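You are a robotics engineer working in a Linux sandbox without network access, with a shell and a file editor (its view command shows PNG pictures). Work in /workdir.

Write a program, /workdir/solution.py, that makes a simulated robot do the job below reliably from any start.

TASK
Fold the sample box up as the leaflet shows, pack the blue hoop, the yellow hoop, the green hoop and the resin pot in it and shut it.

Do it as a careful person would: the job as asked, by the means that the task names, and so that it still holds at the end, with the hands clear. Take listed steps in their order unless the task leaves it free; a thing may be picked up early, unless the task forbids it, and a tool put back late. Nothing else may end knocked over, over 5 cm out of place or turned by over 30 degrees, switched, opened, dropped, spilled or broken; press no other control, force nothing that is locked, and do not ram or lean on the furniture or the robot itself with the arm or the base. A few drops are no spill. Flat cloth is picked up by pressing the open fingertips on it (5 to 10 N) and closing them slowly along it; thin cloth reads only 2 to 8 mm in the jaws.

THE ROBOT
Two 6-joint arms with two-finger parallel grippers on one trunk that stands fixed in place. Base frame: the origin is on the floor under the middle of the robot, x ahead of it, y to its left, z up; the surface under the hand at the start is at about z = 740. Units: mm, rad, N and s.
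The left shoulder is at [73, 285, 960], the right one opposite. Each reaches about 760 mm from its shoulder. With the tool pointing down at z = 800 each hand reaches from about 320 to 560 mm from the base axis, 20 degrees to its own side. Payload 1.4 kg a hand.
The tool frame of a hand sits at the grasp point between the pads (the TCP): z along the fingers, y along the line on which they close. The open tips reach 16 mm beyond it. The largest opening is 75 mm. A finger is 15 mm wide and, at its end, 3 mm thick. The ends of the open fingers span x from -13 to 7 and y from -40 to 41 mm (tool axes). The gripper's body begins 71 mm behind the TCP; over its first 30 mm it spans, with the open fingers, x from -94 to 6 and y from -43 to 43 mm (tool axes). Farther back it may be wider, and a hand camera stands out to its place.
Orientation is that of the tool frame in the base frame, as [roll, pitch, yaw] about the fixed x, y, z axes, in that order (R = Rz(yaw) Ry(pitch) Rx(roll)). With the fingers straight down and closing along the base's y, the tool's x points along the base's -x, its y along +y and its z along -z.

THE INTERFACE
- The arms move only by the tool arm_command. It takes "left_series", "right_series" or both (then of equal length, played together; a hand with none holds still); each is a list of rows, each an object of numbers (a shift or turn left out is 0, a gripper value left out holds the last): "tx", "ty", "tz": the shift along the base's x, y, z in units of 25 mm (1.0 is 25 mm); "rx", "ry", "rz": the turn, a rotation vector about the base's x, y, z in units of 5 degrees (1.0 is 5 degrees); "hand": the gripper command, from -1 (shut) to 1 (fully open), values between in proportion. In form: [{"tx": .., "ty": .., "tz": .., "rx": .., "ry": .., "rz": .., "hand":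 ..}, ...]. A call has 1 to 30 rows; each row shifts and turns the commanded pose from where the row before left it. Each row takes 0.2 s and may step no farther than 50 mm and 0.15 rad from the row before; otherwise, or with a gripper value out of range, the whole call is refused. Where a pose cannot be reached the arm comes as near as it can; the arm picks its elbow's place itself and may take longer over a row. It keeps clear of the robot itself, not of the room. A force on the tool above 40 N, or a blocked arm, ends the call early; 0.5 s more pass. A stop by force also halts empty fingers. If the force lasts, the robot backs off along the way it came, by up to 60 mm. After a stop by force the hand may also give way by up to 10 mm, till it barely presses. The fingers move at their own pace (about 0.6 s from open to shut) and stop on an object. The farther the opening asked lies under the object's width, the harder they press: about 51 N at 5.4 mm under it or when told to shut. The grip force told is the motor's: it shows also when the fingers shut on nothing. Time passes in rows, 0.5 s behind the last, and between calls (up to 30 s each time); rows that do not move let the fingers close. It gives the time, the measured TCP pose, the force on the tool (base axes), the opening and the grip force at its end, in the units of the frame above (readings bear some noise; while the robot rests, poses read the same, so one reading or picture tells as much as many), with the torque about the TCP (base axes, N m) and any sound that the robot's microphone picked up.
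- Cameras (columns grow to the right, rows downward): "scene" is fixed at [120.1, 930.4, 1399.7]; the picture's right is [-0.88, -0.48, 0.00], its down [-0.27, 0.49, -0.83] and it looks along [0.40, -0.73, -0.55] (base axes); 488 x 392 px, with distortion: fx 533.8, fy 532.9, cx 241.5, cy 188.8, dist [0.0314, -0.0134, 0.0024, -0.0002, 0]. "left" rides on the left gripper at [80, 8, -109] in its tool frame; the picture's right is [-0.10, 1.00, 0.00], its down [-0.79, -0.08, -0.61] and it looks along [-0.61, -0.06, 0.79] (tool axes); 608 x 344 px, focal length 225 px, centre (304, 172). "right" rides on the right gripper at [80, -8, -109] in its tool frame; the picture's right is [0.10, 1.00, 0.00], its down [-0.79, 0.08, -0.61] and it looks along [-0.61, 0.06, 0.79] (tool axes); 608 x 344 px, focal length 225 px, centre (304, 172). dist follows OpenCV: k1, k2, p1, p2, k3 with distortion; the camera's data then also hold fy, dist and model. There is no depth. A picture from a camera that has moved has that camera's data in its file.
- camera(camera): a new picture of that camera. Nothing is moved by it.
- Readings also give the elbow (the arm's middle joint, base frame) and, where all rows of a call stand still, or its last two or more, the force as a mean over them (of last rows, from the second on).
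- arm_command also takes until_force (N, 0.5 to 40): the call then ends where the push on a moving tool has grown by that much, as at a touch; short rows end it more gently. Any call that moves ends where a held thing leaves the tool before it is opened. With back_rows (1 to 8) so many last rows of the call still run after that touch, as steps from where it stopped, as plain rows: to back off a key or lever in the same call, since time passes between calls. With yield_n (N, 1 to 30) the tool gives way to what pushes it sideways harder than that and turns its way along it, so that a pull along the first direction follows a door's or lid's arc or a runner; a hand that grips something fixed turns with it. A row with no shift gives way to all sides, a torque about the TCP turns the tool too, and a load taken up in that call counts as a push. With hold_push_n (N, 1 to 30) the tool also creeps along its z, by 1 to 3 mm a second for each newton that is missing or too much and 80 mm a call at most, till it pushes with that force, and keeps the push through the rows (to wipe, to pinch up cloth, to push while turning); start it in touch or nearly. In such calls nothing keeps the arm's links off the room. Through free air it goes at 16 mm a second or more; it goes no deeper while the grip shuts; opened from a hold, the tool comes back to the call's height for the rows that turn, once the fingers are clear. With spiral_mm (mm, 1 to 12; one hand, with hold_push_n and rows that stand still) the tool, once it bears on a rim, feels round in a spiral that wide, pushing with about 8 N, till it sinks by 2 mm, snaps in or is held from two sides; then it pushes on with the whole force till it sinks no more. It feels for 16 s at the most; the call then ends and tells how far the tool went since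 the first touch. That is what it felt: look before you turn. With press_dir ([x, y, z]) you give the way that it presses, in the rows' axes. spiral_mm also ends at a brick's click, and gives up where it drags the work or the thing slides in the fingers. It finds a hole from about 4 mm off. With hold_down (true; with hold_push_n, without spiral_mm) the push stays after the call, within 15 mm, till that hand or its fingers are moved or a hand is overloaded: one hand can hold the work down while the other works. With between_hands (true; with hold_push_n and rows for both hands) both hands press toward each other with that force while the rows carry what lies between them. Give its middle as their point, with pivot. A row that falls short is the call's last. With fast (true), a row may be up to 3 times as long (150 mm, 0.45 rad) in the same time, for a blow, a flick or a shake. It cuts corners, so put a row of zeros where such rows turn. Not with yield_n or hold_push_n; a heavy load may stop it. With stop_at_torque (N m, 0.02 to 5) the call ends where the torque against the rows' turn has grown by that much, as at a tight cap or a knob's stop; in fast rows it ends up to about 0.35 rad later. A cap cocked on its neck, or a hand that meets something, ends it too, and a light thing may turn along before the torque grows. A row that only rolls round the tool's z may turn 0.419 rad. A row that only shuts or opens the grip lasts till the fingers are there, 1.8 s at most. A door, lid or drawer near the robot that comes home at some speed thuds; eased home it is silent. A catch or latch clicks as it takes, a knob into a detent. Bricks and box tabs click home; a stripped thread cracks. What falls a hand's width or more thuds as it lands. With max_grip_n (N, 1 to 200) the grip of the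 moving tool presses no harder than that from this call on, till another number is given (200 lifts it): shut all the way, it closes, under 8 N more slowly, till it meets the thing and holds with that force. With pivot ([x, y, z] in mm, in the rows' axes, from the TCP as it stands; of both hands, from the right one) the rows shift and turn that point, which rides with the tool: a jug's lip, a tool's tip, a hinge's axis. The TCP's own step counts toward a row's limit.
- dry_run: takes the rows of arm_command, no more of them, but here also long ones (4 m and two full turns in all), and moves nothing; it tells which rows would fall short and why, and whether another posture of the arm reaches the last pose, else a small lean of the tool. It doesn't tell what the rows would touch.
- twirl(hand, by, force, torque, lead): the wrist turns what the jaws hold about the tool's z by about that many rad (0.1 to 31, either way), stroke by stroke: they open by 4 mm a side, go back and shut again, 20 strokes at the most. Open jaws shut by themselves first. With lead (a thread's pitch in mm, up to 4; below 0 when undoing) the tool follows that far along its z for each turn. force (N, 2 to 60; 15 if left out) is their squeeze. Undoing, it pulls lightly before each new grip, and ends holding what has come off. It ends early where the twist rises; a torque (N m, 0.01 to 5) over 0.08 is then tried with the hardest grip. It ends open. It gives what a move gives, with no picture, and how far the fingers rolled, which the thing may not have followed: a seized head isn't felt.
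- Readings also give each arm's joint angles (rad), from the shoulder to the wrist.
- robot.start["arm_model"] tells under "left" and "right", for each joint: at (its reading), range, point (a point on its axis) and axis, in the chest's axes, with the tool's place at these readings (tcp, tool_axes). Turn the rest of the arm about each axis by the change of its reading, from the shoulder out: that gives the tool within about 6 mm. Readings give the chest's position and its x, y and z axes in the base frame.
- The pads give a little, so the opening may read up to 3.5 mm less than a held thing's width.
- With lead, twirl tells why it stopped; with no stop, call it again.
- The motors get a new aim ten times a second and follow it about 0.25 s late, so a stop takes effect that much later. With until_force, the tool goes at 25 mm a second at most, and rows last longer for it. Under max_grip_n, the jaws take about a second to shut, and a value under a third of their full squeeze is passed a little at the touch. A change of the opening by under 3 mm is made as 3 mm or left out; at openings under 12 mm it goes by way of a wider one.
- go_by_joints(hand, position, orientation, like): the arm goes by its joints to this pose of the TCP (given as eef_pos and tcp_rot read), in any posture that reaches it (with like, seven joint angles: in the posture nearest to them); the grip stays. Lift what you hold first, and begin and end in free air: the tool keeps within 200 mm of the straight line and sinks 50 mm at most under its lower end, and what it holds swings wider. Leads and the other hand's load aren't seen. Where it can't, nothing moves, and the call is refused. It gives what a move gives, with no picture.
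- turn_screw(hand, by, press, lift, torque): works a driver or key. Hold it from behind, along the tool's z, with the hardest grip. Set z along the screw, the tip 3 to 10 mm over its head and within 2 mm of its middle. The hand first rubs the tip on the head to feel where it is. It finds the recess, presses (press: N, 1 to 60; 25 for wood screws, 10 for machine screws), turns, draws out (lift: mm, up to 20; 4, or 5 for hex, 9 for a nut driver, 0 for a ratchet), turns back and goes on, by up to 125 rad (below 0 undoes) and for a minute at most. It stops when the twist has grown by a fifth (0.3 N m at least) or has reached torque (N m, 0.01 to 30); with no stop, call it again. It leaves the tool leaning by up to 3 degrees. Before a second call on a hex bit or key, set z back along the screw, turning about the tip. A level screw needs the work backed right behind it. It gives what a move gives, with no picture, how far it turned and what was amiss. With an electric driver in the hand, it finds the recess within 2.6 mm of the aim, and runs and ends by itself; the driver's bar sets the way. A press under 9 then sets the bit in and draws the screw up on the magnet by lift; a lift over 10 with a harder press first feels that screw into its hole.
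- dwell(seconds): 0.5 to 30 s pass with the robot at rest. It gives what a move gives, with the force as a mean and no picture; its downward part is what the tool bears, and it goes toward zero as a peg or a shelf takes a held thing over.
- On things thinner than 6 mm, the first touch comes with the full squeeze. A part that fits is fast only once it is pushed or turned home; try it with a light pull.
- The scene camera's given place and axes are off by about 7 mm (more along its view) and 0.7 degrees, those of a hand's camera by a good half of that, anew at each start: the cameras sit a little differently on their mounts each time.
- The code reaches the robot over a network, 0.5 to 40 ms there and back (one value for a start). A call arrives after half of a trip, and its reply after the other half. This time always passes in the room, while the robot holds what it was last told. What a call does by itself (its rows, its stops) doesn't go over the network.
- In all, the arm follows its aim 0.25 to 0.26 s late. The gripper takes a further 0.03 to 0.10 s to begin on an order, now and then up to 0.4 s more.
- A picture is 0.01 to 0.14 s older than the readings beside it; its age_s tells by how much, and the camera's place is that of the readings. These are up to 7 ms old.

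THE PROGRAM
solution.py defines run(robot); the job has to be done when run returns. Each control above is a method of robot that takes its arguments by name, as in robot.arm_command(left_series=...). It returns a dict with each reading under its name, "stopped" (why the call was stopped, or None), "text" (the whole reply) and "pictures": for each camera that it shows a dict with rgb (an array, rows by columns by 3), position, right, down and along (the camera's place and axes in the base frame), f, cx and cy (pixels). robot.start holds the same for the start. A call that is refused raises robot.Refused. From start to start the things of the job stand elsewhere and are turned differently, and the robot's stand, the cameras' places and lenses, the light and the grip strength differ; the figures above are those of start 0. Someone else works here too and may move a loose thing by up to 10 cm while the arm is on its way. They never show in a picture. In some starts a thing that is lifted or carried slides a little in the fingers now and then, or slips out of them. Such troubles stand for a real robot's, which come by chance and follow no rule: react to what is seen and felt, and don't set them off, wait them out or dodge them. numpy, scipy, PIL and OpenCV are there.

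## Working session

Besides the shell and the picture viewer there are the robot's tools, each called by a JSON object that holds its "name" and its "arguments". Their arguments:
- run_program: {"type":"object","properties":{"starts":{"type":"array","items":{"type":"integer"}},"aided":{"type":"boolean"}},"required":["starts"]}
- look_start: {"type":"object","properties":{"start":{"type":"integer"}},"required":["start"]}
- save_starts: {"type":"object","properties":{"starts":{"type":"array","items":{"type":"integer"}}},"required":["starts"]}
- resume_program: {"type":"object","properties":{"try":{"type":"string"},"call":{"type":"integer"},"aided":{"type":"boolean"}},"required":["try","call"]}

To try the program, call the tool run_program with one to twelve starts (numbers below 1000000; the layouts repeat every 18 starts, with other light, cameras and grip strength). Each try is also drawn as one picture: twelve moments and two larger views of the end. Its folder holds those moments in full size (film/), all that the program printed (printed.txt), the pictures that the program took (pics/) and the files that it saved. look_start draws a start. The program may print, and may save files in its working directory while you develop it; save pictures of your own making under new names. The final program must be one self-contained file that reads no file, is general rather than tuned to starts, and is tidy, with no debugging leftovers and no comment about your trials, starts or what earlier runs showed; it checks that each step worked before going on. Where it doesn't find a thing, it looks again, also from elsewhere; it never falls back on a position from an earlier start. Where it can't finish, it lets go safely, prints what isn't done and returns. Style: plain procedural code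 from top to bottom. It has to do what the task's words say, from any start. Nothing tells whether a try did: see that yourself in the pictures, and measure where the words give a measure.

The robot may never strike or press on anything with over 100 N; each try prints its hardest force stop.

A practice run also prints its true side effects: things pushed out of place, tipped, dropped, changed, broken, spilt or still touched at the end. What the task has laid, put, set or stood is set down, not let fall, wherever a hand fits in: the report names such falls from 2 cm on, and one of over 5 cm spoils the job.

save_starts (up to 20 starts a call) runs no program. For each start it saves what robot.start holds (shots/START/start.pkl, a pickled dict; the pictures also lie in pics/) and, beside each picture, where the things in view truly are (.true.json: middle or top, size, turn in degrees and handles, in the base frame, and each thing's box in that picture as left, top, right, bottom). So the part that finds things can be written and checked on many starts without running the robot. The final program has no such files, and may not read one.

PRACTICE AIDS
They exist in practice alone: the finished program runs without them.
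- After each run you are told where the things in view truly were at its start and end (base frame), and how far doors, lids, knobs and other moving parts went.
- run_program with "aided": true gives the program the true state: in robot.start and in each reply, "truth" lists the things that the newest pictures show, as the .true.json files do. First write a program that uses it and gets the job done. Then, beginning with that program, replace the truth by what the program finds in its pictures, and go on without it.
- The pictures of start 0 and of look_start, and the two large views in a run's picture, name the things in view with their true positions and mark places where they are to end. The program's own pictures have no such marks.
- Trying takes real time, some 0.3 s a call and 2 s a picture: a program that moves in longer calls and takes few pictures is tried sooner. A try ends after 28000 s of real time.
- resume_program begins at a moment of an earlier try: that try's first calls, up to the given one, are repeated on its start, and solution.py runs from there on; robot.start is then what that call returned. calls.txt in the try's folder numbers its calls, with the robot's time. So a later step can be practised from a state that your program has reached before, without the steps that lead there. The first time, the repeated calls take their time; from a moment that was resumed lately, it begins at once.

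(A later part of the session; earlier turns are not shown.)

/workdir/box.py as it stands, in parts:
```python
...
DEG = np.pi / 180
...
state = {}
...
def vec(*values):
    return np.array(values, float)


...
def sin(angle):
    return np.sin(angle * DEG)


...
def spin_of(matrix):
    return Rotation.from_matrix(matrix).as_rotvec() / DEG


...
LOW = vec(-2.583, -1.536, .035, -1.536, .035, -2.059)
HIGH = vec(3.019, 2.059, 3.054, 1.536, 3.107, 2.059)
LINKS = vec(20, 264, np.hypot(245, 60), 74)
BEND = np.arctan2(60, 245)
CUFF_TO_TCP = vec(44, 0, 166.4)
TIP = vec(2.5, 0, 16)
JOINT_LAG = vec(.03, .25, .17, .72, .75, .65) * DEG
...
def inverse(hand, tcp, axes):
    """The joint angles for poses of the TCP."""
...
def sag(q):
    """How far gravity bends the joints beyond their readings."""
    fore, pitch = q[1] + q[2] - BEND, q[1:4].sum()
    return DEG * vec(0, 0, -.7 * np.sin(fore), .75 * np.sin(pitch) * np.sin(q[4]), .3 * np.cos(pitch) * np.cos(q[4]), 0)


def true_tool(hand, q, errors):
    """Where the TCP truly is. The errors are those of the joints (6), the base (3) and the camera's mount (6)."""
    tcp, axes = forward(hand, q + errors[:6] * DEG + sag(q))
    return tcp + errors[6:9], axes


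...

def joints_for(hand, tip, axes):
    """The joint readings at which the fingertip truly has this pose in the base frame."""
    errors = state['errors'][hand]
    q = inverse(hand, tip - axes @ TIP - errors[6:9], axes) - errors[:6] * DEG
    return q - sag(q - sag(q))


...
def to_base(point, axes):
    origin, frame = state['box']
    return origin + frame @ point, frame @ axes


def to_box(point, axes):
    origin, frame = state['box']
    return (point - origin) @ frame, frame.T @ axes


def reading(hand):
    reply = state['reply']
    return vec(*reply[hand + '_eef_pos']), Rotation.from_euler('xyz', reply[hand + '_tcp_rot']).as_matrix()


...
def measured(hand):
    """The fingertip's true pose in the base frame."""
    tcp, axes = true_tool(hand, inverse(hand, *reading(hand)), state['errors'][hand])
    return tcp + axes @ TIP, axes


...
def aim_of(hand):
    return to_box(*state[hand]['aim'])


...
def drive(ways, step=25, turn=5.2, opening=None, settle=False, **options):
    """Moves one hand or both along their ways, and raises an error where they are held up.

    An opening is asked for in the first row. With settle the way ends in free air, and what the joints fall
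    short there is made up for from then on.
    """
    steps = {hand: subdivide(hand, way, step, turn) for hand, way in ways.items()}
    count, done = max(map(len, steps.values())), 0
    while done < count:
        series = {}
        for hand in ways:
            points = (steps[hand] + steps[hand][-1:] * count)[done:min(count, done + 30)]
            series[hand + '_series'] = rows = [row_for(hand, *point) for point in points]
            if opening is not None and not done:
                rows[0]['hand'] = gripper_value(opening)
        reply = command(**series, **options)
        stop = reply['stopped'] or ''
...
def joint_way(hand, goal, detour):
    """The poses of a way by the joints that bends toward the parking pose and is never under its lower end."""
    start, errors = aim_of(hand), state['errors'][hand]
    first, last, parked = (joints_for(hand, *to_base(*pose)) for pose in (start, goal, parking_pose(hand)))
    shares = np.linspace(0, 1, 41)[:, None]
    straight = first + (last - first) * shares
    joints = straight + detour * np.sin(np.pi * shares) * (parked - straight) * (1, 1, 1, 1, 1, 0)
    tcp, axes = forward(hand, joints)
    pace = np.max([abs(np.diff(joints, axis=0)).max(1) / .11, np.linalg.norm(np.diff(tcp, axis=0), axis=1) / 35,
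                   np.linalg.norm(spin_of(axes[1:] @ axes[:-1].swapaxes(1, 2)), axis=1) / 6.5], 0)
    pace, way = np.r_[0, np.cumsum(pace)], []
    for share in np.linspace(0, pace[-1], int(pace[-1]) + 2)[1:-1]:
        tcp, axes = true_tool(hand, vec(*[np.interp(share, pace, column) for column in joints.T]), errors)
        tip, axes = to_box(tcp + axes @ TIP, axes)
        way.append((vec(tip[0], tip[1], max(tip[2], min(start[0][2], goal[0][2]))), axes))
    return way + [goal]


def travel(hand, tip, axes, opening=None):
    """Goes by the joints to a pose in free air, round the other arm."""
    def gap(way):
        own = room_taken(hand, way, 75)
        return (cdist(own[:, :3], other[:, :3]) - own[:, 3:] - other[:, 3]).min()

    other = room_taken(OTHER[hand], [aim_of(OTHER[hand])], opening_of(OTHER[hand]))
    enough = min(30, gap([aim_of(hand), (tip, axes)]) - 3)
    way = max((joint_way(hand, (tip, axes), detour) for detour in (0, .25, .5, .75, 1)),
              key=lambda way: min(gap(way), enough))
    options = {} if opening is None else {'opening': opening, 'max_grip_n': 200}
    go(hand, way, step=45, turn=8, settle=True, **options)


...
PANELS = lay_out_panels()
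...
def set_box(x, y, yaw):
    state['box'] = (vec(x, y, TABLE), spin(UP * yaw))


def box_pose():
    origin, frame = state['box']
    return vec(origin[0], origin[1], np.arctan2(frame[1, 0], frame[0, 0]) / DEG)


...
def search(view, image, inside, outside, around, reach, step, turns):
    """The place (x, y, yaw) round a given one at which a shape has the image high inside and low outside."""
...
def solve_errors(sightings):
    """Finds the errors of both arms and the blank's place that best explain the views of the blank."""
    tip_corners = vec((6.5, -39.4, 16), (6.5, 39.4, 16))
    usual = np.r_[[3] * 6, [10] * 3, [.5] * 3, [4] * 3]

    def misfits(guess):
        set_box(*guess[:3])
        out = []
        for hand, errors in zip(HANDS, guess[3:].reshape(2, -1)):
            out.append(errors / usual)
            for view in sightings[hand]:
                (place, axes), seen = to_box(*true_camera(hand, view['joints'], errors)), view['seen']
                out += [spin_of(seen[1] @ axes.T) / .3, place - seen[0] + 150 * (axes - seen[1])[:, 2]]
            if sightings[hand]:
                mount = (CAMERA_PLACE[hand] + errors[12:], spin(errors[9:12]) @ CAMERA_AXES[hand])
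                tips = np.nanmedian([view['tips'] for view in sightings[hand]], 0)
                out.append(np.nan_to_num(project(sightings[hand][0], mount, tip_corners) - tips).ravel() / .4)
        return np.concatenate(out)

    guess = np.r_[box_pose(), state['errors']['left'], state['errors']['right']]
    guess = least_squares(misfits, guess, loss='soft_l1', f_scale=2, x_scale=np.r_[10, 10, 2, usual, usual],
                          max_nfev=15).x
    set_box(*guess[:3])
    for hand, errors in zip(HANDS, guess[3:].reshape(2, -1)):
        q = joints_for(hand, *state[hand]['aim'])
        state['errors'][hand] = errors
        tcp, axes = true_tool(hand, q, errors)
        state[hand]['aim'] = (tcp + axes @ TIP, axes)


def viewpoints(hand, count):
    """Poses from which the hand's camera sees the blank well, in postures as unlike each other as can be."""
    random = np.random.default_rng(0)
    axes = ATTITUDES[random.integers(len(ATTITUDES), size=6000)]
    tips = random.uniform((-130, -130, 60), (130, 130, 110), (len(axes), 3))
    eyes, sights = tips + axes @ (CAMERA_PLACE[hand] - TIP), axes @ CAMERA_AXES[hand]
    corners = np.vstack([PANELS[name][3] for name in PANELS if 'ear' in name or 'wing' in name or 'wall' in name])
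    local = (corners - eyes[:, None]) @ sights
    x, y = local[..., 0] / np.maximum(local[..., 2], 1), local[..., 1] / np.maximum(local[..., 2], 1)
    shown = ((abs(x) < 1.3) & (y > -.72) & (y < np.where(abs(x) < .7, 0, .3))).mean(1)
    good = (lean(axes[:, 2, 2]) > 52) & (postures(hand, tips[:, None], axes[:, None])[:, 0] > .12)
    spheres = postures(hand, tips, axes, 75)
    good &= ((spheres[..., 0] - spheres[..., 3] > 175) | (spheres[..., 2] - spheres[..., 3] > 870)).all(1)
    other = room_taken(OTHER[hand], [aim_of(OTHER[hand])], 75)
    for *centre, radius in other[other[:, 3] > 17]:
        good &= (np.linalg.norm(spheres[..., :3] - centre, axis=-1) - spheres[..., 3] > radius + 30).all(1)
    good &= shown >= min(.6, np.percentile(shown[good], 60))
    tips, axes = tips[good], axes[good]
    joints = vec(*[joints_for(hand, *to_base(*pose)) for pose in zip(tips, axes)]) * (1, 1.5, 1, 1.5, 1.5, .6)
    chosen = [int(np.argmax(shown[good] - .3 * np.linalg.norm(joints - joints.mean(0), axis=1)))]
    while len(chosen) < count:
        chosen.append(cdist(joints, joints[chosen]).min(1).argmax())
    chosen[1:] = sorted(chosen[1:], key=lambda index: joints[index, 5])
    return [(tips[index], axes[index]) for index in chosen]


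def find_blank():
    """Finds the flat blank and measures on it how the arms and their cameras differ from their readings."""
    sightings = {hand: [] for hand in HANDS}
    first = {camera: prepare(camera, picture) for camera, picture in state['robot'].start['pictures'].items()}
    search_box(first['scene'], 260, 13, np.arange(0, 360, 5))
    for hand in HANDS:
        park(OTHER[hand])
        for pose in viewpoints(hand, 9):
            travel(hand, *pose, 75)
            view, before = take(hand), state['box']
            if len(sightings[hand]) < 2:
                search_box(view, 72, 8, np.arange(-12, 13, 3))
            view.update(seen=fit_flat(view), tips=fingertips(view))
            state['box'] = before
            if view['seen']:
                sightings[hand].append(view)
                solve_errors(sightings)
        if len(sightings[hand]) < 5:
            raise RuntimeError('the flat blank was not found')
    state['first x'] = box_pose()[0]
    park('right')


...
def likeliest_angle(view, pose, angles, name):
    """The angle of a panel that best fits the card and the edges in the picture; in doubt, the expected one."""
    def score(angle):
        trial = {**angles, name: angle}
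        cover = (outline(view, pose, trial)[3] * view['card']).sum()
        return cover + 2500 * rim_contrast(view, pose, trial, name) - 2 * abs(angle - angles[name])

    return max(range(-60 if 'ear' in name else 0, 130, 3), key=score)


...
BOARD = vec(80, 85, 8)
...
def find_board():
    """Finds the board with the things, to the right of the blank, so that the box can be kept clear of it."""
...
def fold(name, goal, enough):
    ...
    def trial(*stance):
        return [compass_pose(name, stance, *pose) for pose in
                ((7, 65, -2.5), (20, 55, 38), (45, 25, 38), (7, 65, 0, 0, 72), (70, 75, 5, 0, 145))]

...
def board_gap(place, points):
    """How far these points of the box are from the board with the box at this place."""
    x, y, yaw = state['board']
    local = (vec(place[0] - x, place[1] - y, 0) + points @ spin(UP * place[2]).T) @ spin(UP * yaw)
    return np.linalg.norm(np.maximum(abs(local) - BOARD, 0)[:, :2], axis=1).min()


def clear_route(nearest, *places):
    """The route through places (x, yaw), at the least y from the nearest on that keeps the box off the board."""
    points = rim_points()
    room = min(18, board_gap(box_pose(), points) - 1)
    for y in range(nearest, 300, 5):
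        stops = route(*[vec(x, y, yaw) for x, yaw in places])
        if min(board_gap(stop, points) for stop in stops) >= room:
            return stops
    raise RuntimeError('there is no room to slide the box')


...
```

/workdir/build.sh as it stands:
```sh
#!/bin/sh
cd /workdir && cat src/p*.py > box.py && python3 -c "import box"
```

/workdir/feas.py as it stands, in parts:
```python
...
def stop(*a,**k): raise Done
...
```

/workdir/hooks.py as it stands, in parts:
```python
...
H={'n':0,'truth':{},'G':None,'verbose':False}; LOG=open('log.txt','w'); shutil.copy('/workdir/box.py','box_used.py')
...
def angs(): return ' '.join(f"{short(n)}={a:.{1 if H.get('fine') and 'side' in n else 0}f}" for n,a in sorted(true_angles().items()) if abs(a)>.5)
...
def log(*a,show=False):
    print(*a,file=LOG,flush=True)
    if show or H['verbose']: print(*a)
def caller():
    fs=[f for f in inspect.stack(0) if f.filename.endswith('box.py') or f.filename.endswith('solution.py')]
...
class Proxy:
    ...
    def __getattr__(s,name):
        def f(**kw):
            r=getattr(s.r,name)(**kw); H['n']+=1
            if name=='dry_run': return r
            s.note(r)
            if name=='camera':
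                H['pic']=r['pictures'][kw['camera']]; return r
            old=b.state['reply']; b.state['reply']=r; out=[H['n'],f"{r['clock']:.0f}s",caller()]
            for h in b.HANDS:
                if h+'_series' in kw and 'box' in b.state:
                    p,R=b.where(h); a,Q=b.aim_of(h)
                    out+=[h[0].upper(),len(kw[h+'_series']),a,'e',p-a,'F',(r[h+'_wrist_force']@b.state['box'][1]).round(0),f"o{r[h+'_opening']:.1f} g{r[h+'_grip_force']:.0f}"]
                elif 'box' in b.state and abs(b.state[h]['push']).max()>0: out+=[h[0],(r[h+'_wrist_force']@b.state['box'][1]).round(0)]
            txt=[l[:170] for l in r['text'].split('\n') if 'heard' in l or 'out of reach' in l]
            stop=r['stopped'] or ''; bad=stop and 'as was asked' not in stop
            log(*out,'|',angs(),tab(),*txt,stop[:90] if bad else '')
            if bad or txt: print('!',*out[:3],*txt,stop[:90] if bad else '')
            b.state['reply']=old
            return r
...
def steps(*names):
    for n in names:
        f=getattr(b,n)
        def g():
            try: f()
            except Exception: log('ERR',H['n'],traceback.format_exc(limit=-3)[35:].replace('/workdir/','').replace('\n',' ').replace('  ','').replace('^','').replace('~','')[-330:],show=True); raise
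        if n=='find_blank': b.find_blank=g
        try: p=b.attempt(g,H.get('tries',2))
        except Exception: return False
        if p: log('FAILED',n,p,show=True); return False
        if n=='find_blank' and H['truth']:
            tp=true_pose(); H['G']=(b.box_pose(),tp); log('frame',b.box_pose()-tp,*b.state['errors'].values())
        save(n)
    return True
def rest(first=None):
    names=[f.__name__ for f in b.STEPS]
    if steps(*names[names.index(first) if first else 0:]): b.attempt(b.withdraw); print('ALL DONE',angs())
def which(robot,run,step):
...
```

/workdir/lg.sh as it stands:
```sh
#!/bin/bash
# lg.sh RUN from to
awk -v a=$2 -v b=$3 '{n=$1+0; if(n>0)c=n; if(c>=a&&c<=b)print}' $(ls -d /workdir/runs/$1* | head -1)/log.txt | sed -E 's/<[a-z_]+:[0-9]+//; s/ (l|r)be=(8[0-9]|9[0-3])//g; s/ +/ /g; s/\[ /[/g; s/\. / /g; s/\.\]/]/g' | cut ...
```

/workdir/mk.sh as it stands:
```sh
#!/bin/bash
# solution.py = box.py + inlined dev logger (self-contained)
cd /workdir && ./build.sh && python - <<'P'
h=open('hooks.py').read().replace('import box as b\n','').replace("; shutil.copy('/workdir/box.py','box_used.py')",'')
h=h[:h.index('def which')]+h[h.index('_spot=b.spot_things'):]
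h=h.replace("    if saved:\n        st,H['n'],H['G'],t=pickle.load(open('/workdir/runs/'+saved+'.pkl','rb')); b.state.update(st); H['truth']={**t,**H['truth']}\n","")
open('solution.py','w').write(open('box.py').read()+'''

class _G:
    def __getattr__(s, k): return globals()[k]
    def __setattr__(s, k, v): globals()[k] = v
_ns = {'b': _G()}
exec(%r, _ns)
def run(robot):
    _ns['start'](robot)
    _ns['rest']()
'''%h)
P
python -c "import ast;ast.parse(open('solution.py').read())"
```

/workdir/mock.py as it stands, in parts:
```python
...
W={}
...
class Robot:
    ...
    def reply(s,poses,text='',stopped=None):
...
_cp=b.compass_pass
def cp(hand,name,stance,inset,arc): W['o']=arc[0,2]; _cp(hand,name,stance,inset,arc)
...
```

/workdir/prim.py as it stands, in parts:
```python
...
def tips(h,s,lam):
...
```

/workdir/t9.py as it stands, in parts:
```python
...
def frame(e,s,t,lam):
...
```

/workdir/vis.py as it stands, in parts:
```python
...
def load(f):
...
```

```bash
cd /workdir && ./lg.sh 095_start8 268 290 330; cat mock.py; ./lg.sh 095_start8 0 400 200 | grep -i "choose\|LOOK"
```

```text
268 516s sweep_ear:1279 L 11 [-23.7 76 31.3] e [-2.5 0.6 -1.4] F [-1 -1 1] o42.5 g0 r [-3 -4 24] | lfe=88 ls=83 rbe=-36 rfe=-36 rs=83 
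269 519s sweep_ear:1280 L 12 [-23.7 72 31.3] e [1.8 1.6 -1.4] F [-1 1 0] o42.5 g0 r [-3 -4 25] | lfe=88 ls=84 rbe=-36 rfe=-36 rs=83 
270 520s sweep_ear:1281 L 4 [-23.7 72 76.3] e [-0.4 2 -3.2] F [-1 0 -1] o42.5 g0 r [-3 -4 24] | lfe=88 ls=84 rbe=-36 rfe=-36 rs=83 
271 522s let_go:371 R 10 [89.2 -54.9 75 ] e [-0.1 -1.5 -2.4] F [0 0 -1] o0.0 g38 | lfe=88 ls=84 rbe=-36 rfe=-36 rs=83 
272 523s rise:345 R 2 [89.2 -54.9 110 ] e [-0 0.7 0.2] F [0 0 -2] o0.0 g38 | lfe=88 ls=84 rbe=-36 rfe=-36 rs=83 
273 527s travel:339 R 15 [-65 -492.5 190 ] e [-3.6 -0.1 5.9] F [2 0 1] o0.0 g38 | lfe=88 ls=84 rbe=-36 rfe=-36 rs=83 
274 530s travel:339 L 10 [-32.3 47.8 145.7] e [1.8 1.1 -1.7] F [-2 -0 0] o74.5 g0 | lfe=88 ls=84 rbe=-36 rfe=-36 rs=83 
275 LOOK l observe:888 True 242 1.00 [414.9 153.4 -5.8] err [-1 -0.2 0.2] lfe=86/88
CHOOSE plan_ear:1249<<lambda>:1293 4 left (np.float64(-37.36853394538416), 1, 10, 90)
CHOOSE plan_ear:1253<<lambda>:1293 5 left (1, 20)
CHOOSE plan_ear:1249<<lambda>:1293 1065 right (np.float64(-24.368533945384158), 1, 30, 90)
CHOOSE plan_ear:1253<<lambda>:1293 12 right (1, 35)
276 534s travel:339 L 15 [94.4 -108.4 75 ] e [-0.2 1.2 1.4] F [-2 1 1] o49.5 g0 | lfe=88 ls=84 rbe=-36 rfe=-36 rs=83 
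277 536s travel:339 R 19 [-35 50 75] e [105.2 -295.8 51.8] F [-1 -0 -0] o0.0 g38 | lfe=88 ls=84 rbe=-36 rfe=-36 rs=83 right hand out of reach, approached as far as the arm can: row 10 (row 10: the arm would meet the other arm; short by 16.0 mm and 0.035 rad) 
ERR 277 File "solution.py", line 339, in travel go(hand, way, step=45, turn=8, settle=True, **options) File "solution.py", line 295, in go drive({hand: way}, **options) File "solution.py", line 276, in drive raise RuntimeError(f'the arm was held up ({stop or "out of reach"})') RuntimeError: the arm was held up (out of reach) 
278 539s travel:339 R 9 [-65.4 -492.6 190 ] e [3.8 5 -5 ] F [2 0 0] o0.0 g38 | lfe=88 ls=84 rbe=-36 rfe=-36 rs=83 
279 540s rise:345 L 2 [94.4 -108.4 110 ] e [2.4 1.4 -2 ] F [-2 1 0] o49.5 g0 | lfe=88 ls=84 rbe=-36 rfe=-36 rs=83 
280 543s travel:339 L 12 [-132.1 164 190 ] e [1.1 -0.5 -1.9] F [2 1 -1] o49.5 g0 | lfe=88 ls=84 rbe=-36 rfe=-36 rs=83 
281 546s travel:339 L 15 [24.5 23.8 235.6] e [-2.8 1.3 0.4] F [-2 1 -1] o74.5 g0 | lfe=88 ls=84 rbe=-36 rfe=-36 rs=83 
282 LOOK l observe:888 True 298 0.99 [417.9 151.2 -5.9] err [2.1 -2.5 0.1]
CHOOSE plan_ear:1249<<lambda>:1293 4 left (np.float64(-37.958038009791544), 1, 10, 90)
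CHOOSE plan_ear:1253<<lambda>:1293 5 left (1, 20)
CHOOSE plan_ear:1249<<lambda>:1293 1068 right (np.float64(-24.958038009791544), 1, 30, 90)
CHOOSE plan_ear:1253<<lambda>:1293 12 right (1, 35)
283 552s travel:339 L 21 [94.1 -108.7 75 ] e [4.3 -0.4 1.5] F [-3 2 0] o49.5 g0 | lfe=88 ls=84 rbe=-36 rfe=-36 rs=83 
284 554s travel:339 R 19 [-93 50 75] e [134.8 -294.5 51.1] F [-1 -2 0] o0.0 g38 | lfe=88 ls=84 rbe=-36 rfe=-36 rs=83 right hand out of reach, approached as far as the arm can: row 9 (row 9: the arm would meet the other arm; short by 4.0 mm and 0.017 rad) 
ERR 284 File "solution.py", line 339, in travel go(hand, way, step=45, turn=8, settle=True, **options) File "solution.py", line 295, in go drive({hand: way}, **options) File "solution.py", line 276, in drive raise RuntimeError(f'the arm was held up ({stop or "out of reach"})') RuntimeError: the arm was held up (out of reach) 
FAILED fold_ears the arm was held up (out of reach)
"""kinematic mock: reports reach margins and arm-arm gaps for every layout"""
import sys,json,glob,inspect,time,numpy as np,box as b
from box import *
np.set_printoptions(precision=0,suppress=True,linewidth=200)
def layout(s):
    d={}
    for f in glob.glob(f'shots/{s}/**/*.true.json',recursive=True):
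        t=json.load(open(f)); t=t if isinstance(t,list) else t.get('things',t); d.update({x['name']:x for x in t})
    th={n:np.array(d[n]['centre'][:2]) for n in THINGS if n in d}
    if 'sample board' in d: bd=np.r_[d['sample board']['centre'][:2],d['sample board']['yaw']]
    else:
        n=list(th)[0]; yaw=d[n]['yaw']; off={'blue hoop':(-40,-42),'yellow hoop':(40,-42),'green hoop':(-40,42),'resin pot':(40,42)}
        bd=np.r_[th[n]-spin(UP*yaw)[:2,:2]@off[n],yaw]
    off={'blue hoop':(-40,-42),'yellow hoop':(40,-42),'green hoop':(-40,42),'resin pot':(40,42)}
    th={n:th.get(n,bd[:2]+spin(UP*bd[2])[:2,:2]@off[n]) for n in THINGS}
    return np.r_[d['sample box']['centre'][:2],d['sample box']['yaw']+90],bd,th
W={}
def who():
    fs=[f.function for f in inspect.stack(0) if f.filename.endswith('box.py') and f.function not in('command','drive','go','grip')]
    return '<'.join(fs[:3])
class Robot:
    class Refused(Exception): pass
    def __init__(s):
        s.cmd={'left':(vec(274,14,953),DOWN),'right':(vec(298,-259,982),DOWN)}; s.o={h:75. for h in HANDS}; s.t=0; s.n=0; s.start=s.reply(s.cmd)
    def reply(s,poses,text='',stopped=None):
        r=dict(text=text,stopped=stopped,clock=s.t)
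        for h in HANDS:
            r[h+'_eef_pos']=poses[h][0]; r[h+'_tcp_rot']=Rotation.from_matrix(poses[h][1]).as_euler('xyz'); r[h+'_opening']=s.o[h]; r[h+'_wrist_force']=vec(0,0,40)
        return r
    def spheres(s,h,P,R):
        e=state['errors'][h]; state['errors'][h]=0*e; o,f=state['box']; z=postures(h,(P+R@TIP-o)@f,f.T@R,s.o[h]); state['errors'][h]=e; return z
    def arm_command(s,until_force=None,max_grip_n=None,**k):
        w=who(); s.n+=1; seq={}
        for h in HANDS:
            p,R=s.cmd[h]; P=[];Q=[]
            for r in k.get(h+'_series',[{}]):
                p=p+25*vec(*[r.get(x,0) for x in('tx','ty','tz')]); R=spin(5*vec(*[r.get(x,0) for x in('rx','ry','rz')]))@R; P.append(p);Q.append(R)
                if 'hand' in r:
                    s.o[h]=(r['hand']+1)*37.5
                    if s.o[h]<1 and 'pick_up' in w: s.o[h]=31
                    if s.o[h]==25 and 'compass' in w: s.o[h]=W['o']
            s.cmd[h]=(p,R); seq[h]=(np.array(P),np.array(Q))
        s.t+=.5+.2*max(len(v[0]) for v in seq.values())
        S={h:s.spheres(h,*seq[h]) for h in HANDS}; A,B=S['left'][:,-20:],S['right'][:,-20:]
        gap=(np.linalg.norm(A[:,:,None,:3]-B[:,None,:,:3],axis=-1)-A[:,:,None,3]-B[:,None,:,3]).min()
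        A,B=S['left'],S['right']; g2=(np.linalg.norm(A[:,:,None,:3]-B[:,None,:,:3],axis=-1)-A[:,:,None,3]-B[:,None,:,3]).min()
        rec=W['rec'].setdefault(W['step']+':'+w,[9,99,99,99]); rec[1]=min(rec[1],gap); rec[3]=min(rec[3],g2)
        for h in HANDS:
            if h+'_series' in k:
                q=inverse(h,*seq[h]); rec[0]=min(rec[0],np.minimum(np.minimum(q-LOW,HIGH-q).min(),(q[:,2]-BEND).min()/2-.05))
                x,_,z,r=S[h].transpose(2,0,1); rec[2]=min(rec[2],(np.hypot(np.maximum(0,x-158),np.maximum(0,z-852))-r).min())
        poses={}
        for h in HANDS:
            tip,ax=state[h]['aim']; up=UP*6*bool(until_force and h+'_series' in k); poses[h]=forward(h,joints_for(h,tip+up,ax))
            if up[2]: s.cmd[h]=poses[h]
        return s.reply(poses,'heard: click' if 'seat_tabs' in w else '','as was asked' if until_force else None)
    def dwell(s,seconds): return state['reply']
def look(h):
    if 'back wall' in state['doubtful'] and state['angles']['lid']>80: pass
    for n in state['doubtful']:
        if state['angles'][n]>30 and n=='wall top': state['angles'][n]=28
    state['doubtful']=[]; return True
b.look=look
_cp=b.compass_pass
def cp(hand,name,stance,inset,arc): W['o']=arc[0,2]; _cp(hand,name,stance,inset,arc)
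b.compass_pass=cp
def spot(around,reach):
    for n,p in W['things'].items(): state['things'][n]=to_box(vec(*p,TABLE),DOWN)[0]
    return list(THINGS)
b.spot_things=spot
_sd=b.set_down
def sd(tip,axes):
    _sd(tip,axes); n=[n for n in THINGS if not is_packed(n)][0]; W['things'][n]=to_base(tip,DOWN)[0][:2]
b.set_down=sd
_ch=b.cheapest
def run1(s,seed=0,quiet=False):
    pose,bd,th=layout(s); R=Robot(); begin(R); rnd=np.random.default_rng(s+100*seed)
    if seed:
        for h in HANDS: state['errors'][h][:9]=rnd.normal(size=9)*(1.2,1.2,1.2,2.5,2,2,3,3,3)
    set_box(*pose); state['board']=bd; state['first x']=pose[0]; W.update(things=th,rec={}); out=[]; t0=time.time()
    for h in HANDS: restart(h)
    for f in list(STEPS)[2:]:
        W['step']=f.__name__[:12]
        try: f()
        except RuntimeError as e: out.append(f'FAIL {f.__name__} {e}'); break
        if 'bring' in f.__name__ or 'roll' in f.__name__: out.append(str(box_pose()))
    print(s,pose,*out,f'{R.t:.0f}s {R.n} calls cpu {time.time()-t0:.0f}')
    bad=[(k,v) for k,v in W['rec'].items() if v[0]<.01 or v[1]<LIM or v[2]<3 or v[3]<0]
    for k,v in bad[:7]: print(f'     {k[:70]} joint {v[0]:.2f} arms {v[1]:.0f}/{v[3]:.0f} body {v[2]:.0f}')
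LIM=15
if __name__=='__main__':
    for s in sys.argv[2:]: run1(int(s),int(sys.argv[1]))
CHOOSE fold:1018 0 left (1, 15, 0)
92 LOOK l observe:888 True 199 1.00 [479.8 241.1 1.8] err [1.9 0.2 -0.1]
105 LOOK l observe:888 True 196 1.00 [478.1 236.1 2.8] err [0.1 0.3 -0.2] ls=13/13
118 LOOK l observe:888 True 190 1.00 [477.7 226.6 3.7] err [0.3 -0.2 -0.3] ls=29/28
131 LOOK l observe:888 True 188 1.00 [477.5 225.1 4.2] err [1.2 -1.7 0.2] ls=40/43
145 LOOK l observe:888 True 185 0.99 [476.3 224.4 4.9] err [0.8 2.7 -0.1] ls=67/66
CHOOSE fold:1018 0 left (-1, 15, 0)
147 LOOK l observe:888 True 184 1.00 [477.4 222.1 5.3] err [1.8 0.4 0.3]
160 LOOK l observe:888 True 176 0.99 [476.3 225.8 4.8] err [1.8 2.1 -0.2] rs=18/19
173 LOOK l observe:888 True 173 1.00 [474.6 233.4 4.2] err [0.3 3.7 0.2] rs=33/34
187 LOOK l observe:888 True 168 1.00 [473.4 236.6 3.3] err [1.3 0.9 -0.7] rs=66/66
CHOOSE carry:1083 0 left (1, 0, 1, 0)
195 LOOK l observe:888 True 237 0.99 [418.4 151.4 -6.1] err [2.6 -1.3 -0.1]
CHOOSE plan_overbend:1182<<lambda>:1196 0 left (1, 10)
CHOOSE plan_overbend:1182<<lambda>:1196 1162 right (1, 35)
210 LOOK l observe:888 True 228 0.96 [413.8 152.8 -6.3] err [-2.1 0.2 -0.3] ls=83/83 lfe=-36/-36 lbe=-36/-36
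CHOOSE plan_overbend:1182<<lambda>:1196 2 left (-1, 15)
CHOOSE plan_overbend:1182<<lambda>:1196 4 right (-1, 20)
226 LOOK r observe:888 True 219 0.97 [412.1 159.2 -6.2] err [-3.7 6.5 -0.2] rs=83/83 rfe=-34/-36 rbe=-37/-36
CHOOSE plan_ear:1249<<lambda>:1293 1 left (np.float64(-36.686392089620355), 1, 0, 90)
CHOOSE plan_ear:1253<<lambda>:1293 0 left (-1, 10)
CHOOSE plan_ear:1249<<lambda>:1293 1107 right (np.float64(-36.686392089620355), 1, 0, 75)
CHOOSE plan_ear:1253<<lambda>:1293 1099 right (1, 10)
251 LOOK l observe:888 True 217 0.86 [415.5 153.1 -5.9] err [-0.3 -0.6 0.1]/88
CHOOSE plan_ear:1249<<lambda>:1293 1 left (np.float64(-36.646002033796286), -1, 0, 90)
CHOOSE plan_ear:1253<<lambda>:1293 4 left (-1, 15)
CHOOSE plan_ear:1249<<lambda>:1293 1101 right (np.float64(-36.646002033796286), -1, 0, 90)
CHOOSE plan_ear:1253<<lambda>:1293 1101 right (1, 20)
275 LOOK l observe:888 True 242 1.00 [414.9 153.4 -5.8] err [-1 -0.2 0.2] lfe=86/88
CHOOSE plan_ear:1249<<lambda>:1293 4 left (np.float64(-37.36853394538416), 1, 10, 90)
CHOOSE plan_ear:1253<<lambda>:1293 5 left (1, 20)
CHOOSE plan_ear:1249<<lambda>:1293 1065 right (np.float64(-24.368533945384158), 1, 30, 90)
CHOOSE plan_ear:1253<<lambda>:1293 12 right (1, 35)
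282 LOOK l observe:888 True 298 0.99 [417.9 151.2 -5.9] err [2.1 -2.5 0.1]
CHOOSE plan_ear:1249<<lambda>:1293 4 left (np.float64(-37.958038009791544), 1, 10, 90)
CHOOSE plan_ear:1253<<lambda>:1293 5 left (1, 20)
CHOOSE plan_ear:1249<<lambda>:1293 1068 right (np.float64(-24.958038009791544), 1, 30, 90)
CHOOSE plan_ear:1253<<lambda>:1293 12 right (1, 35)
```

View /workdir/runs/095_start8/film.png

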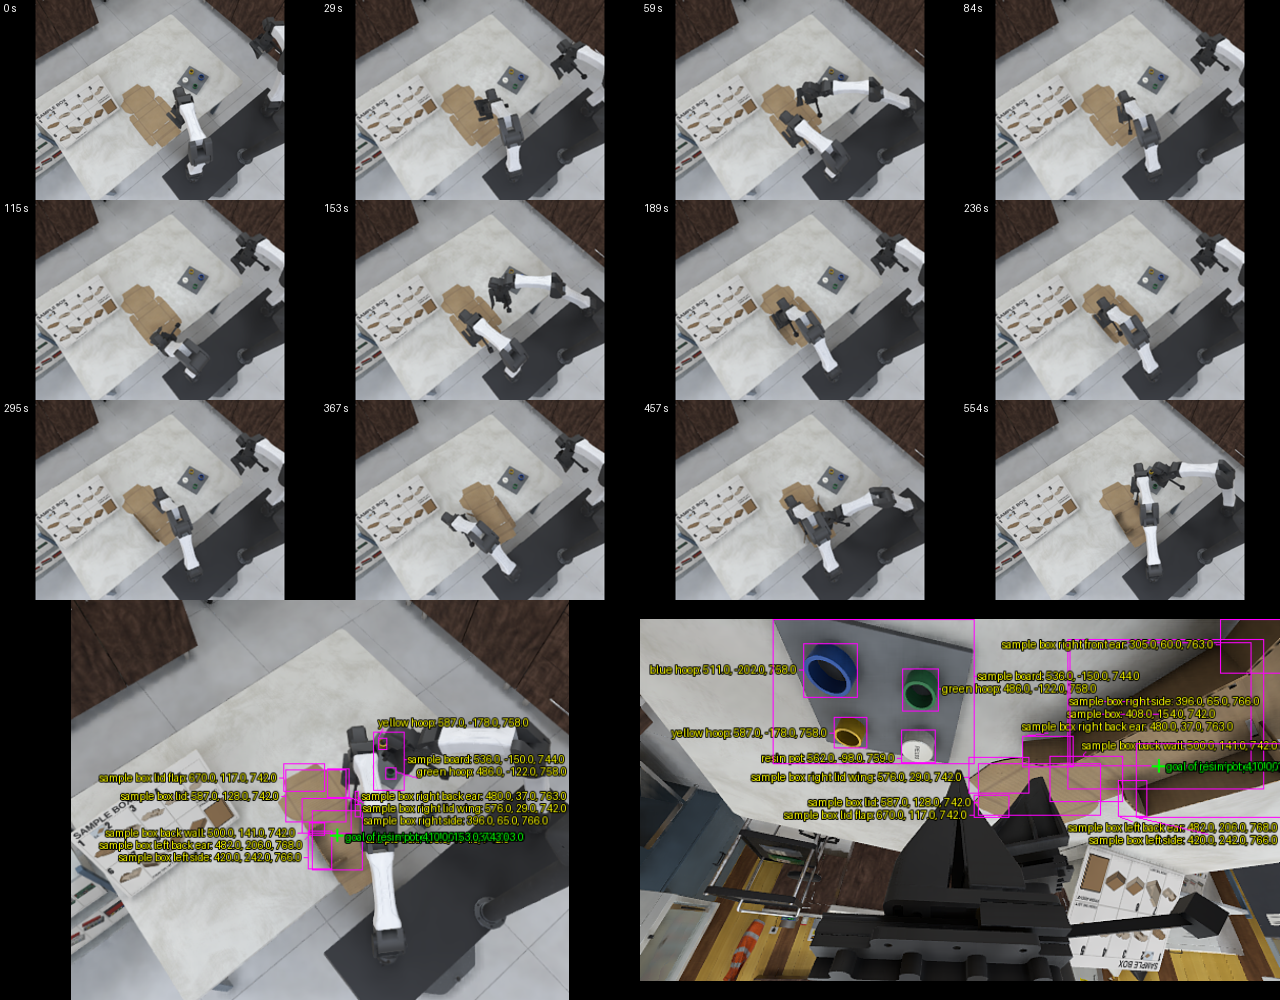

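```bash
cd /workdir && cat > t13.py <<'E'
import pickle,glob,sys,numpy as np,mock
np.set_printoptions(precision=0,suppress=True,linewidth=200)
for d in sorted(glob.glob(f'runs/{sys.argv[1]}_*')):
    s=int(d.split('start')[1])%18
    try: st,n,G,t=pickle.load(open(d+'/find_board.pkl','rb'))
    except Exception: continue
    tb=t.get('sample board')
    print(d,st['board'],tb and (tb['centre'][:2],tb['yaw']%180),'frame',G and G[0]-G[1])
E
python t13.py 095; python t13.py 094; ./lg.sh 095_start8 187 196 200; grep -h "^frame" runs/095*/log.txt | cut -c1-220; python mock.py 0 8
```

```text
runs/095_start16 [ 488. -182.   65.] ([493.0, -181.0], 64.0) frame [-3. -2. -0.]
runs/095_start6 [ 345. -106.   96.] ([343.0, -105.0], 95.0) frame [-1.  2.  0.]
runs/095_start8 [ 538. -135.   20.] ([536.0, -150.0], 17.0) frame [5. 2. 2.]
runs/094_start1 [ 513. -155.   65.] ([509.0, -149.0], 66.0) frame [13. -4. -1.]
runs/094_start5 [ 388. -197.   54.] ([393.0, -204.0], 52.0) frame [-12.   8.   1.]
187 LOOK l observe:888 True 168 1.00 [473.4 236.6 3.3] err [1.3 0.9 -0.7] rs=66/66
SAVED raise_sides call 187 14:36 322s [473.4 236.6 3.3] 
CHOOSE carry:1083 0 left (1, 0, 1, 0)
188 323s travel:339 L 5 [-0 94.6 75 ] e [-3 2.9 2.5] F [-3 0 -0] o48.0 g0 | ls=65 rs=66 
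189 325s carry:1087 L 4 [-0 94.6 29 ] e [2.3 2.7 -0.2] F [0 0 1] o48.0 g0 | ls=65 rs=66 
190 329s grip:208 L 1 [-0 94.6 29 ] e [2.7 -0.3 -0.1] F [-1 1 3] o2.3 g18 | ls=89 rs=66 
191 331s carry:1089 L 8 [-47.4 -0.1 29 ] e [7.3 6.2 0.5] F [3 1 3] o2.7 g18 | ls=92 rs=65 
192 332s grip:208 L 1 [-47.4 -0.1 29 ] e [5.7 3.3 0 ] F [1 1 -0] o44.5 g0 | ls=68 rs=65 
193 334s carry:1091 L 3 [-47.4 -0.1 79 ] e [-2.7 0 -2.5] F [1 -1 -1] o44.5 g0 | ls=66 rs=65 
194 337s travel:339 L 13 [36.1 23.7 185.7] e [-2.6 -5.8 -4.6] F [1 -1 -1] o74.5 g0 | ls=66 rs=65 
195 LOOK l observe:888 True 237 0.99 [418.4 151.4 -6.1] err [2.6 -1.3 -0.1]
SAVED bring_front_within_reach call 195 14:36 337s [418.4 151.4 -6.1] 
CHOOSE plan_overbend:1182<<lambda>:1196 0 left (1, 10)
CHOOSE plan_overbend:1182<<lambda>:1196 1162 right (1, 35)
196 341s travel:339 L 15 [-7.8 136.5 75 ] e [-0.1 -3.4 3.2] F [2 0 1] o49.5 g0 | ls=66 rs=65 
frame [-3.2 -1.6 -0.1] [ 0.2  0.7  0.5  0.2  1.2  0.4 -1.5 -2.1  3.7 -0.   0.  -0.3  8.5  0.3 -5.8] [-1.2  0.8  0.7  2.3 -0.9 -2.6  1.4  2.1  1.5 -0.3 -0.   0.   2.5 -0.4 -3.7]
frame [-1.   2.2  0.2] [-1.1  0.5  0.2  1.4 -3.1 -3.3  1.4  4.2 -0.   0.  -0.5  0.3 -2.2 -0.5  0.3] [ 0.2  1.1  0.4 -1.2 -0.   1.3 -1.4 -4.2  3.9  0.6 -0.1  0.   0.7  1.4 -0.9]
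frame [4.9 1.9 2. ] [ -1.9   0.4   0.7  -0.7   0.5   2.2   1.1 -10.8   4.2  -0.1  -0.   -0.3   3.1  -1.5  -2.7] [-0.8 -5.6  9.3 -7.5 -0.9  1.3 -1.1 10.8 -9.7 -0.1  0.2 -0.1 -0.8  1.6  0.2]
8 [473. 239.   0.] [408. 125.  -8.] [440. 160. -20.] [393.  10.  90.] 954s 508 calls cpu 9
```

```bash
cd /workdir && cp -r src old/src_095 && python - <<'E'
import glob,re
def sub(pat,old,new):
    f=glob.glob(f'src/{pat}*.py')[0]; s=open(f).read(); assert s.count(old)==1,(pat,old,s.count(old)); open(f,'w').write(s.replace(old,new))
sub('p1','''LINKS = vec(20, 264, np.hypot(245, 60), 74)
BEND = np.arctan2(60, 245)
''','''LINKS = vec(20, 264, np.hypot(245, 60), 74)
BEND = np.arctan2(60, 245)
LEAST, MOST = LOW + vec(.03, .03, BEND + .17, .03, .03, .03), HIGH - .03
''')
sub('p1','''def joints_for(hand, tip, axes):
    """The joint readings at which the fingertip truly has this pose in the base frame."""
    errors = state['errors'][hand]
    q = inverse(hand, tip - axes @ TIP - errors[6:9], axes) - errors[:6] * DEG
    return q - sag(q - sag(q))
''','''def fingertip(hand, q):
    """The fingertip's true pose in the base frame at these joint readings."""
    tcp, axes = true_tool(hand, q, state['errors'][hand])
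    return tcp + axes @ TIP, axes


def joints_for(hand, tip, axes):
    """The joint readings for such a pose; out of reach, the fingertip keeps its place rather than its attitude."""
    def miss(q):
        place, turned = fingertip(hand, q)
        return np.r_[place - tip, .5 * spin_of(turned @ axes.T)]

    errors = state['errors'][hand]
    q = inverse(hand, tip - axes @ TIP - errors[6:9], axes) - errors[:6] * DEG
    q = q - sag(q - sag(q))
    if (q > LEAST).all() and (q < MOST).all() and q[2] + errors[2] * DEG > BEND + .05:
        return q
    return least_squares(miss, np.clip(q, LEAST + .001, MOST - .001), bounds=(LEAST, MOST), max_nfev=12).x
''')
sub('p1','''    """The fingertip's true pose in the base frame."""
    tcp, axes = true_tool(hand, inverse(hand, *reading(hand)), state['errors'][hand])
    return tcp + axes @ TIP, axes
''','''    return fingertip(hand, inverse(hand, *reading(hand)))
''')
sub('p1','''    count, done = max(map(len, steps.values())), 0
''','''    count, done, shortfalls = max(map(len, steps.values())), 0, 0
''')
sub('p1','''        released = re.search(r'row (\\d+).*left the tool', stop)
        if 'as was asked' in stop:
            return
        if missed > 30 or stop and not released and "row's line" not in stop:
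            raise RuntimeError(f'the arm was held up ({stop or "out of reach"})')
        done += max(1, int(released[1])) if released else 30
''','''        released = re.search(r'row (\\d+).*left the tool', stop)
        last_row = released or re.search(r'hand out of reach\\D*(\\d+)', reply['text'])
        shortfalls += missed > 30
        if 'as was asked' in stop:
            return
        if shortfalls > 2 or stop and not released and "row's line" not in stop:
            raise RuntimeError(f'the arm was held up ({stop or "out of reach"})')
        done += max(1, int(last_row[1])) if last_row else 30
        if missed > 30:
            done = min(done, count - 1)
''')
sub('p1','''    start, errors = aim_of(hand), state['errors'][hand]
    first, last, parked''','''    start = aim_of(hand)
    first, last, parked''')
sub('p1','''    joints = straight + detour * np.sin(np.pi * shares) * (parked - straight) * (1, 1, 1, 1, 1, 0)
''','''    joints = straight + detour * np.sin(np.pi * shares) * (parked - straight)
''')
sub('p1','''        tcp, axes = true_tool(hand, vec(*[np.interp(share, pace, column) for column in joints.T]), errors)
        tip, axes = to_box(tcp + axes @ TIP, axes)
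''','''        tip, axes = to_box(*fingertip(hand, vec(*[np.interp(share, pace, column) for column in joints.T])))
''')
sub('p1','''    way = max((joint_way(hand, (tip, axes), detour) for detour in (0, .25, .5, .75, 1)),
              key=lambda way: min(gap(way), enough))
''','''    ways = []
    for swing, tuck in sorted(itertools.product((0, .3, -.3, .6, -.6, 1), (0, .3, .6, 1)), key=np.linalg.norm):
        ways.append(joint_way(hand, (tip, axes), vec(swing, tuck, tuck, tuck, tuck, 0)))
        if gap(ways[-1]) >= enough:
            break
    way = max(ways, key=gap)
''')
sub('p2','''        q = joints_for(hand, *state[hand]['aim'])
        state['errors'][hand] = errors
        tcp, axes = true_tool(hand, q, errors)
        state[hand]['aim'] = (tcp + axes @ TIP, axes)
''','''        q = joints_for(hand, *state[hand]['aim'])
        state['errors'][hand] = errors
        state[hand]['aim'] = fingertip(hand, q)
''')
sub('p2','''    """Poses from which the hand's camera sees the blank well, in postures as unlike each other as can be."""''',
'''    """Joint readings at which the hand's camera sees the blank well, as unlike each other as can be."""''')
sub('p2','''    tips, axes = tips[good], axes[good]
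    joints = vec(*[joints_for(hand, *to_base(*pose)) for pose in zip(tips, axes)]) * (1, 1.5, 1, 1.5, 1.5, .6)
    chosen = [int(np.argmax(shown[good] - .3 * np.linalg.norm(joints - joints.mean(0), axis=1)))]
    while len(chosen) < count:
        chosen.append(cdist(joints, joints[chosen]).min(1).argmax())
    chosen[1:] = sorted(chosen[1:], key=lambda index: joints[index, 5])
    return [(tips[index], axes[index]) for index in chosen]
''','''    joints = vec(*[joints_for(hand, *to_base(*pose)) for pose in zip(tips[good], axes[good])])
    spread = joints * (1, 1.5, 1, 1.5, 1.5, .6)
    chosen = [int(np.argmax(shown[good] - .3 * np.linalg.norm(spread - spread.mean(0), axis=1)))]
    while len(chosen) < count:
        chosen.append(cdist(spread, spread[chosen]).min(1).argmax())
    return joints[chosen[:1] + sorted(chosen[1:], key=lambda index: joints[index, 5])]
''')
sub('p2','''        for pose in viewpoints(hand, 9):
            travel(hand, *pose, 75)
''','''        for q in viewpoints(hand, 9):
            travel(hand, *to_box(*fingertip(hand, q)), 75)
''')
sub('p2',"range(-60 if 'ear' in name else 0, 130, 3)","range(-60 if 'ear' in name else 0, 103 if 'wing' in name else 130, 3)")
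sub('p3',"((7, 65, -2.5), (20, 55, 38), (45, 25, 38), (7, 65, 0, 0, 72), (70, 75, 5, 0, 145))]","((7, 65, -2.5), (20, 55, 38), (45, 25, 38), (70, 55, 25, 0, 40), (7, 65, 0, 0, 72), (70, 75, 5, 0, 145))]")
sub('p4','''    return np.linalg.norm(np.maximum(abs(local) - BOARD, 0)[:, :2], axis=1).min()
''','''    beyond = (abs(local) - BOARD)[:, :2]
    return (np.linalg.norm(np.maximum(beyond, 0), axis=1) + np.minimum(beyond.max(1), 0)).min()
''')
sub('p4','''        if min(board_gap(stop, points) for stop in stops) >= room:
''','''        if min(board_gap(stop, points) for stop in stops) >= room and board_gap(stops[-1], points) >= 18:
''')
s=open('mock.py').read()
s=s.replace("def cp(hand,name,stance,inset,arc): W['o']=arc[0,2]; _cp(hand,name,stance,inset,arc)","""def cp(hand,name,stance,inset,arc):
    W['o']=arc[0,2]; _cp(hand,name,stance,inset,arc)
    d=-state['box'][1]@PANELS[name][2]*W['rnd'].uniform(0,8)*W['noise']; set_box(*(box_pose()+np.r_[d[:2],W['rnd'].normal()*W['noise']]))
_carry=b.carry
def carry2(stops):
    _carry(stops); set_box(*(box_pose()+W['rnd'].uniform(-1,1,3)*(10,10,3)*W['noise']))
b.carry=carry2""")
s=s.replace("    set_box(*pose); state['board']=bd;","    W.update(rnd=rnd,noise=float(seed>0)); set_box(*(pose+rnd.normal(size=3)*(6,6,1)*W['noise'])); state['board']=bd+rnd.normal(size=3)*(7,7,2)*W['noise'];")
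open('mock.py','w').write(s)
E
./build.sh && (python mock.py 1 0 1 2 3 4 5 6 7 8 > m1.txt 2>&1 & python mock.py 1 9 10 11 12 13 14 15 16 17 > m2.txt 2>&1; wait; cat m1.txt m2.txt)
```

```text
0 [375.  17.  10.] [391.  70.  -8.] [443.  76. -19.] [357.  -6.  91.] 922s 500 calls cpu 8
1 [420. 187.  -6.] [400. 103.  -7.] [442. 112. -23.] [359.  44.  88.] 936s 500 calls cpu 8
2 [311. 146.  -2.] [406.  85. -10.] [444.  73. -24.] [368.  63.  89.] 958s 514 calls cpu 8
3 [456. 174.  13.] [403. 111.  -6.] [448. 126. -21.] [366.  51.  90.] 950s 507 calls cpu 8
4 [332.  39.  -5.] [401.  77. -10.] [437.  63. -21.] [363. -18.  90.] 934s 501 calls cpu 8
5 [360. 105. -37.] [397.  73. -10.] [446.  67. -25.] [358.  20.  91.] 929s 498 calls cpu 8
6 [258. 192.   4.] [408. 105.  -8.] [430.  92. -20.] [375.  62.  93.] 946s 514 calls cpu 8
7 [411. 194.  15.] [410.  74. -10.] [438.  71. -22.] [360.  20.  89.] 939s 506 calls cpu 8
8 [473. 239.   0.] [417. 127. -10.] [443. 169. -23.] [402.   4.  88.] 955s 507 calls cpu 8
9 [417. 118.  -6.] [396. 100.  -6.] [443. 116. -19.] [370.  27.  91.] 940s 507 calls cpu 8
10 [343. 108.  -3.] [407.  66.  -7.] [440.  79. -19.] [374.  13.  93.] 952s 515 calls cpu 8
     roll_front_w:roll_front_wall joint 0.22 arms 24/-1 body 28
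11 [323.  63.  14.] [392.  68.  -8.] [449.  63. -16.] [366. -25.  88.] 926s 499 calls cpu 8
     raise_sides:compass_pass<fold<raise_sides joint 0.38 arms 99/99 body 1
12 [316. 181.  13.] [392. 101. -10.] [444.  71. -19.] [363.  63.  91.] 962s 514 calls cpu 8
13 [451. 137.   7.] [409. 132. -10.] [447. 109. -21.] [367. 110.  87.] 931s 498 calls cpu 8
14 [459.  78.  -2.] [390.  76.  -5.] [434.  59. -19.] [383.  14.  89.] 932s 506 calls cpu 8
15 [352.  97.   7.] [396.  67.  -9.] [450.  61. -20.] [370.  33.  92.] 953s 507 calls cpu 8
16 [495. 138.   9.] [434.  69.  -9.] [437.  73. -21.] [417.  10.  92.] 960s 510 calls cpu 8
17 [396.  63.  12.] [407.  79.  -9.] [452.  59. -19.] [361. -23.  91.] 929s 499 calls cpu 8
```

```bash
cd /workdir && python - <<'E'
s=open('hooks.py').read()
s=s.replace("    if show or H['verbose']: print(*a)\n","    if a[0]=='FAILED': print(*a)\n")
s=s.replace("            if bad or txt: print('!',*out[:3],*txt,stop[:90] if bad else '')\n","")
s=s.replace("print('ALL DONE',angs())","log('ALL DONE',angs()); print('ALL DONE')")
s=s.replace("H.get('tries',2)","H.get('tries',3)")
open('hooks.py','w').write(s)
E
cat > sm.py <<'E'
"""summary of a run's logs"""
import sys,glob,re
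for d in sorted(glob.glob(f'runs/{sys.argv[1]}_*'),key=lambda d:int(d.split('start')[1])):
    L=open(d+'/log.txt').read().split('\n'); out=[]; passes={}; step=[]; 
    for l in L:
        if l.startswith('ERR'): out.append('ERR'+l.split()[1]+':'+l.split('Error:')[-1].strip()[:70])
        elif l.startswith('FAILED'): out.append(l[:40])
        elif l.startswith('ALL DONE'): out.append(l[4:])
        elif l.startswith('SAVED'): step.append(l.split()[1][:2]+l.split()[1].split('_')[-1][:2]+l.split()[3])
        elif 'out of reach' in l: out.append('reach'+l.split()[0])
        elif re.search('stopped in row',l) and 'left the tool' not in l: out.append('stop'+l.split()[0])
        elif ' LOOK ' in l and ' False ' in l: out.append('nolook'+l.split()[0])
    n=lambda k:sum(k in l for l in L)
    print(d.split('start')[1],int(d.split('start')[1])%18,' '.join(step),'| looks<fold',n('LOOK l observe')+n('LOOK r observe'),'\n     ',' ; '.join(out))
E
python sm.py 095 && ./mk.sh
```

```text
3 3  | looks<fold 0 
      reach11 ; ERR11:the arm was held up (out of reach) ; reach22 ; ERR22:the arm was held up (out of reach) ; FAILED find_blank the arm was held up (o
6 6 fibl42 fibo46 rasi190 brre198 seup229 foea326 rowa418 brre435 sqea435 rafl683 papa755 shli797 | looks<fold 57 
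      reach10 ; reach18 ; reach530 ; ERR530:the arm was held up (out of reach) ; reach539
8 8 fibl85 fibo89 rasi187 brre195 seup226 | looks<fold 15 
      reach42 ; ERR42:the arm was held up (out of reach) ; reach277 ; ERR277:the arm was held up (out of reach) ; reach284 ; ERR284:the arm was held up (out of reach) ; FAILED fold_ears the arm was held up (ou
16 16 fibl41 fibo45 rasi130 brre138 seup169 foea267 rowa342 brre359 sqea359 rafl529 papa601 shli643 | looks<fold 44 
      reach327 ; reach416 ; ERR416:the arm was held up (out of reach) ; reach419
```

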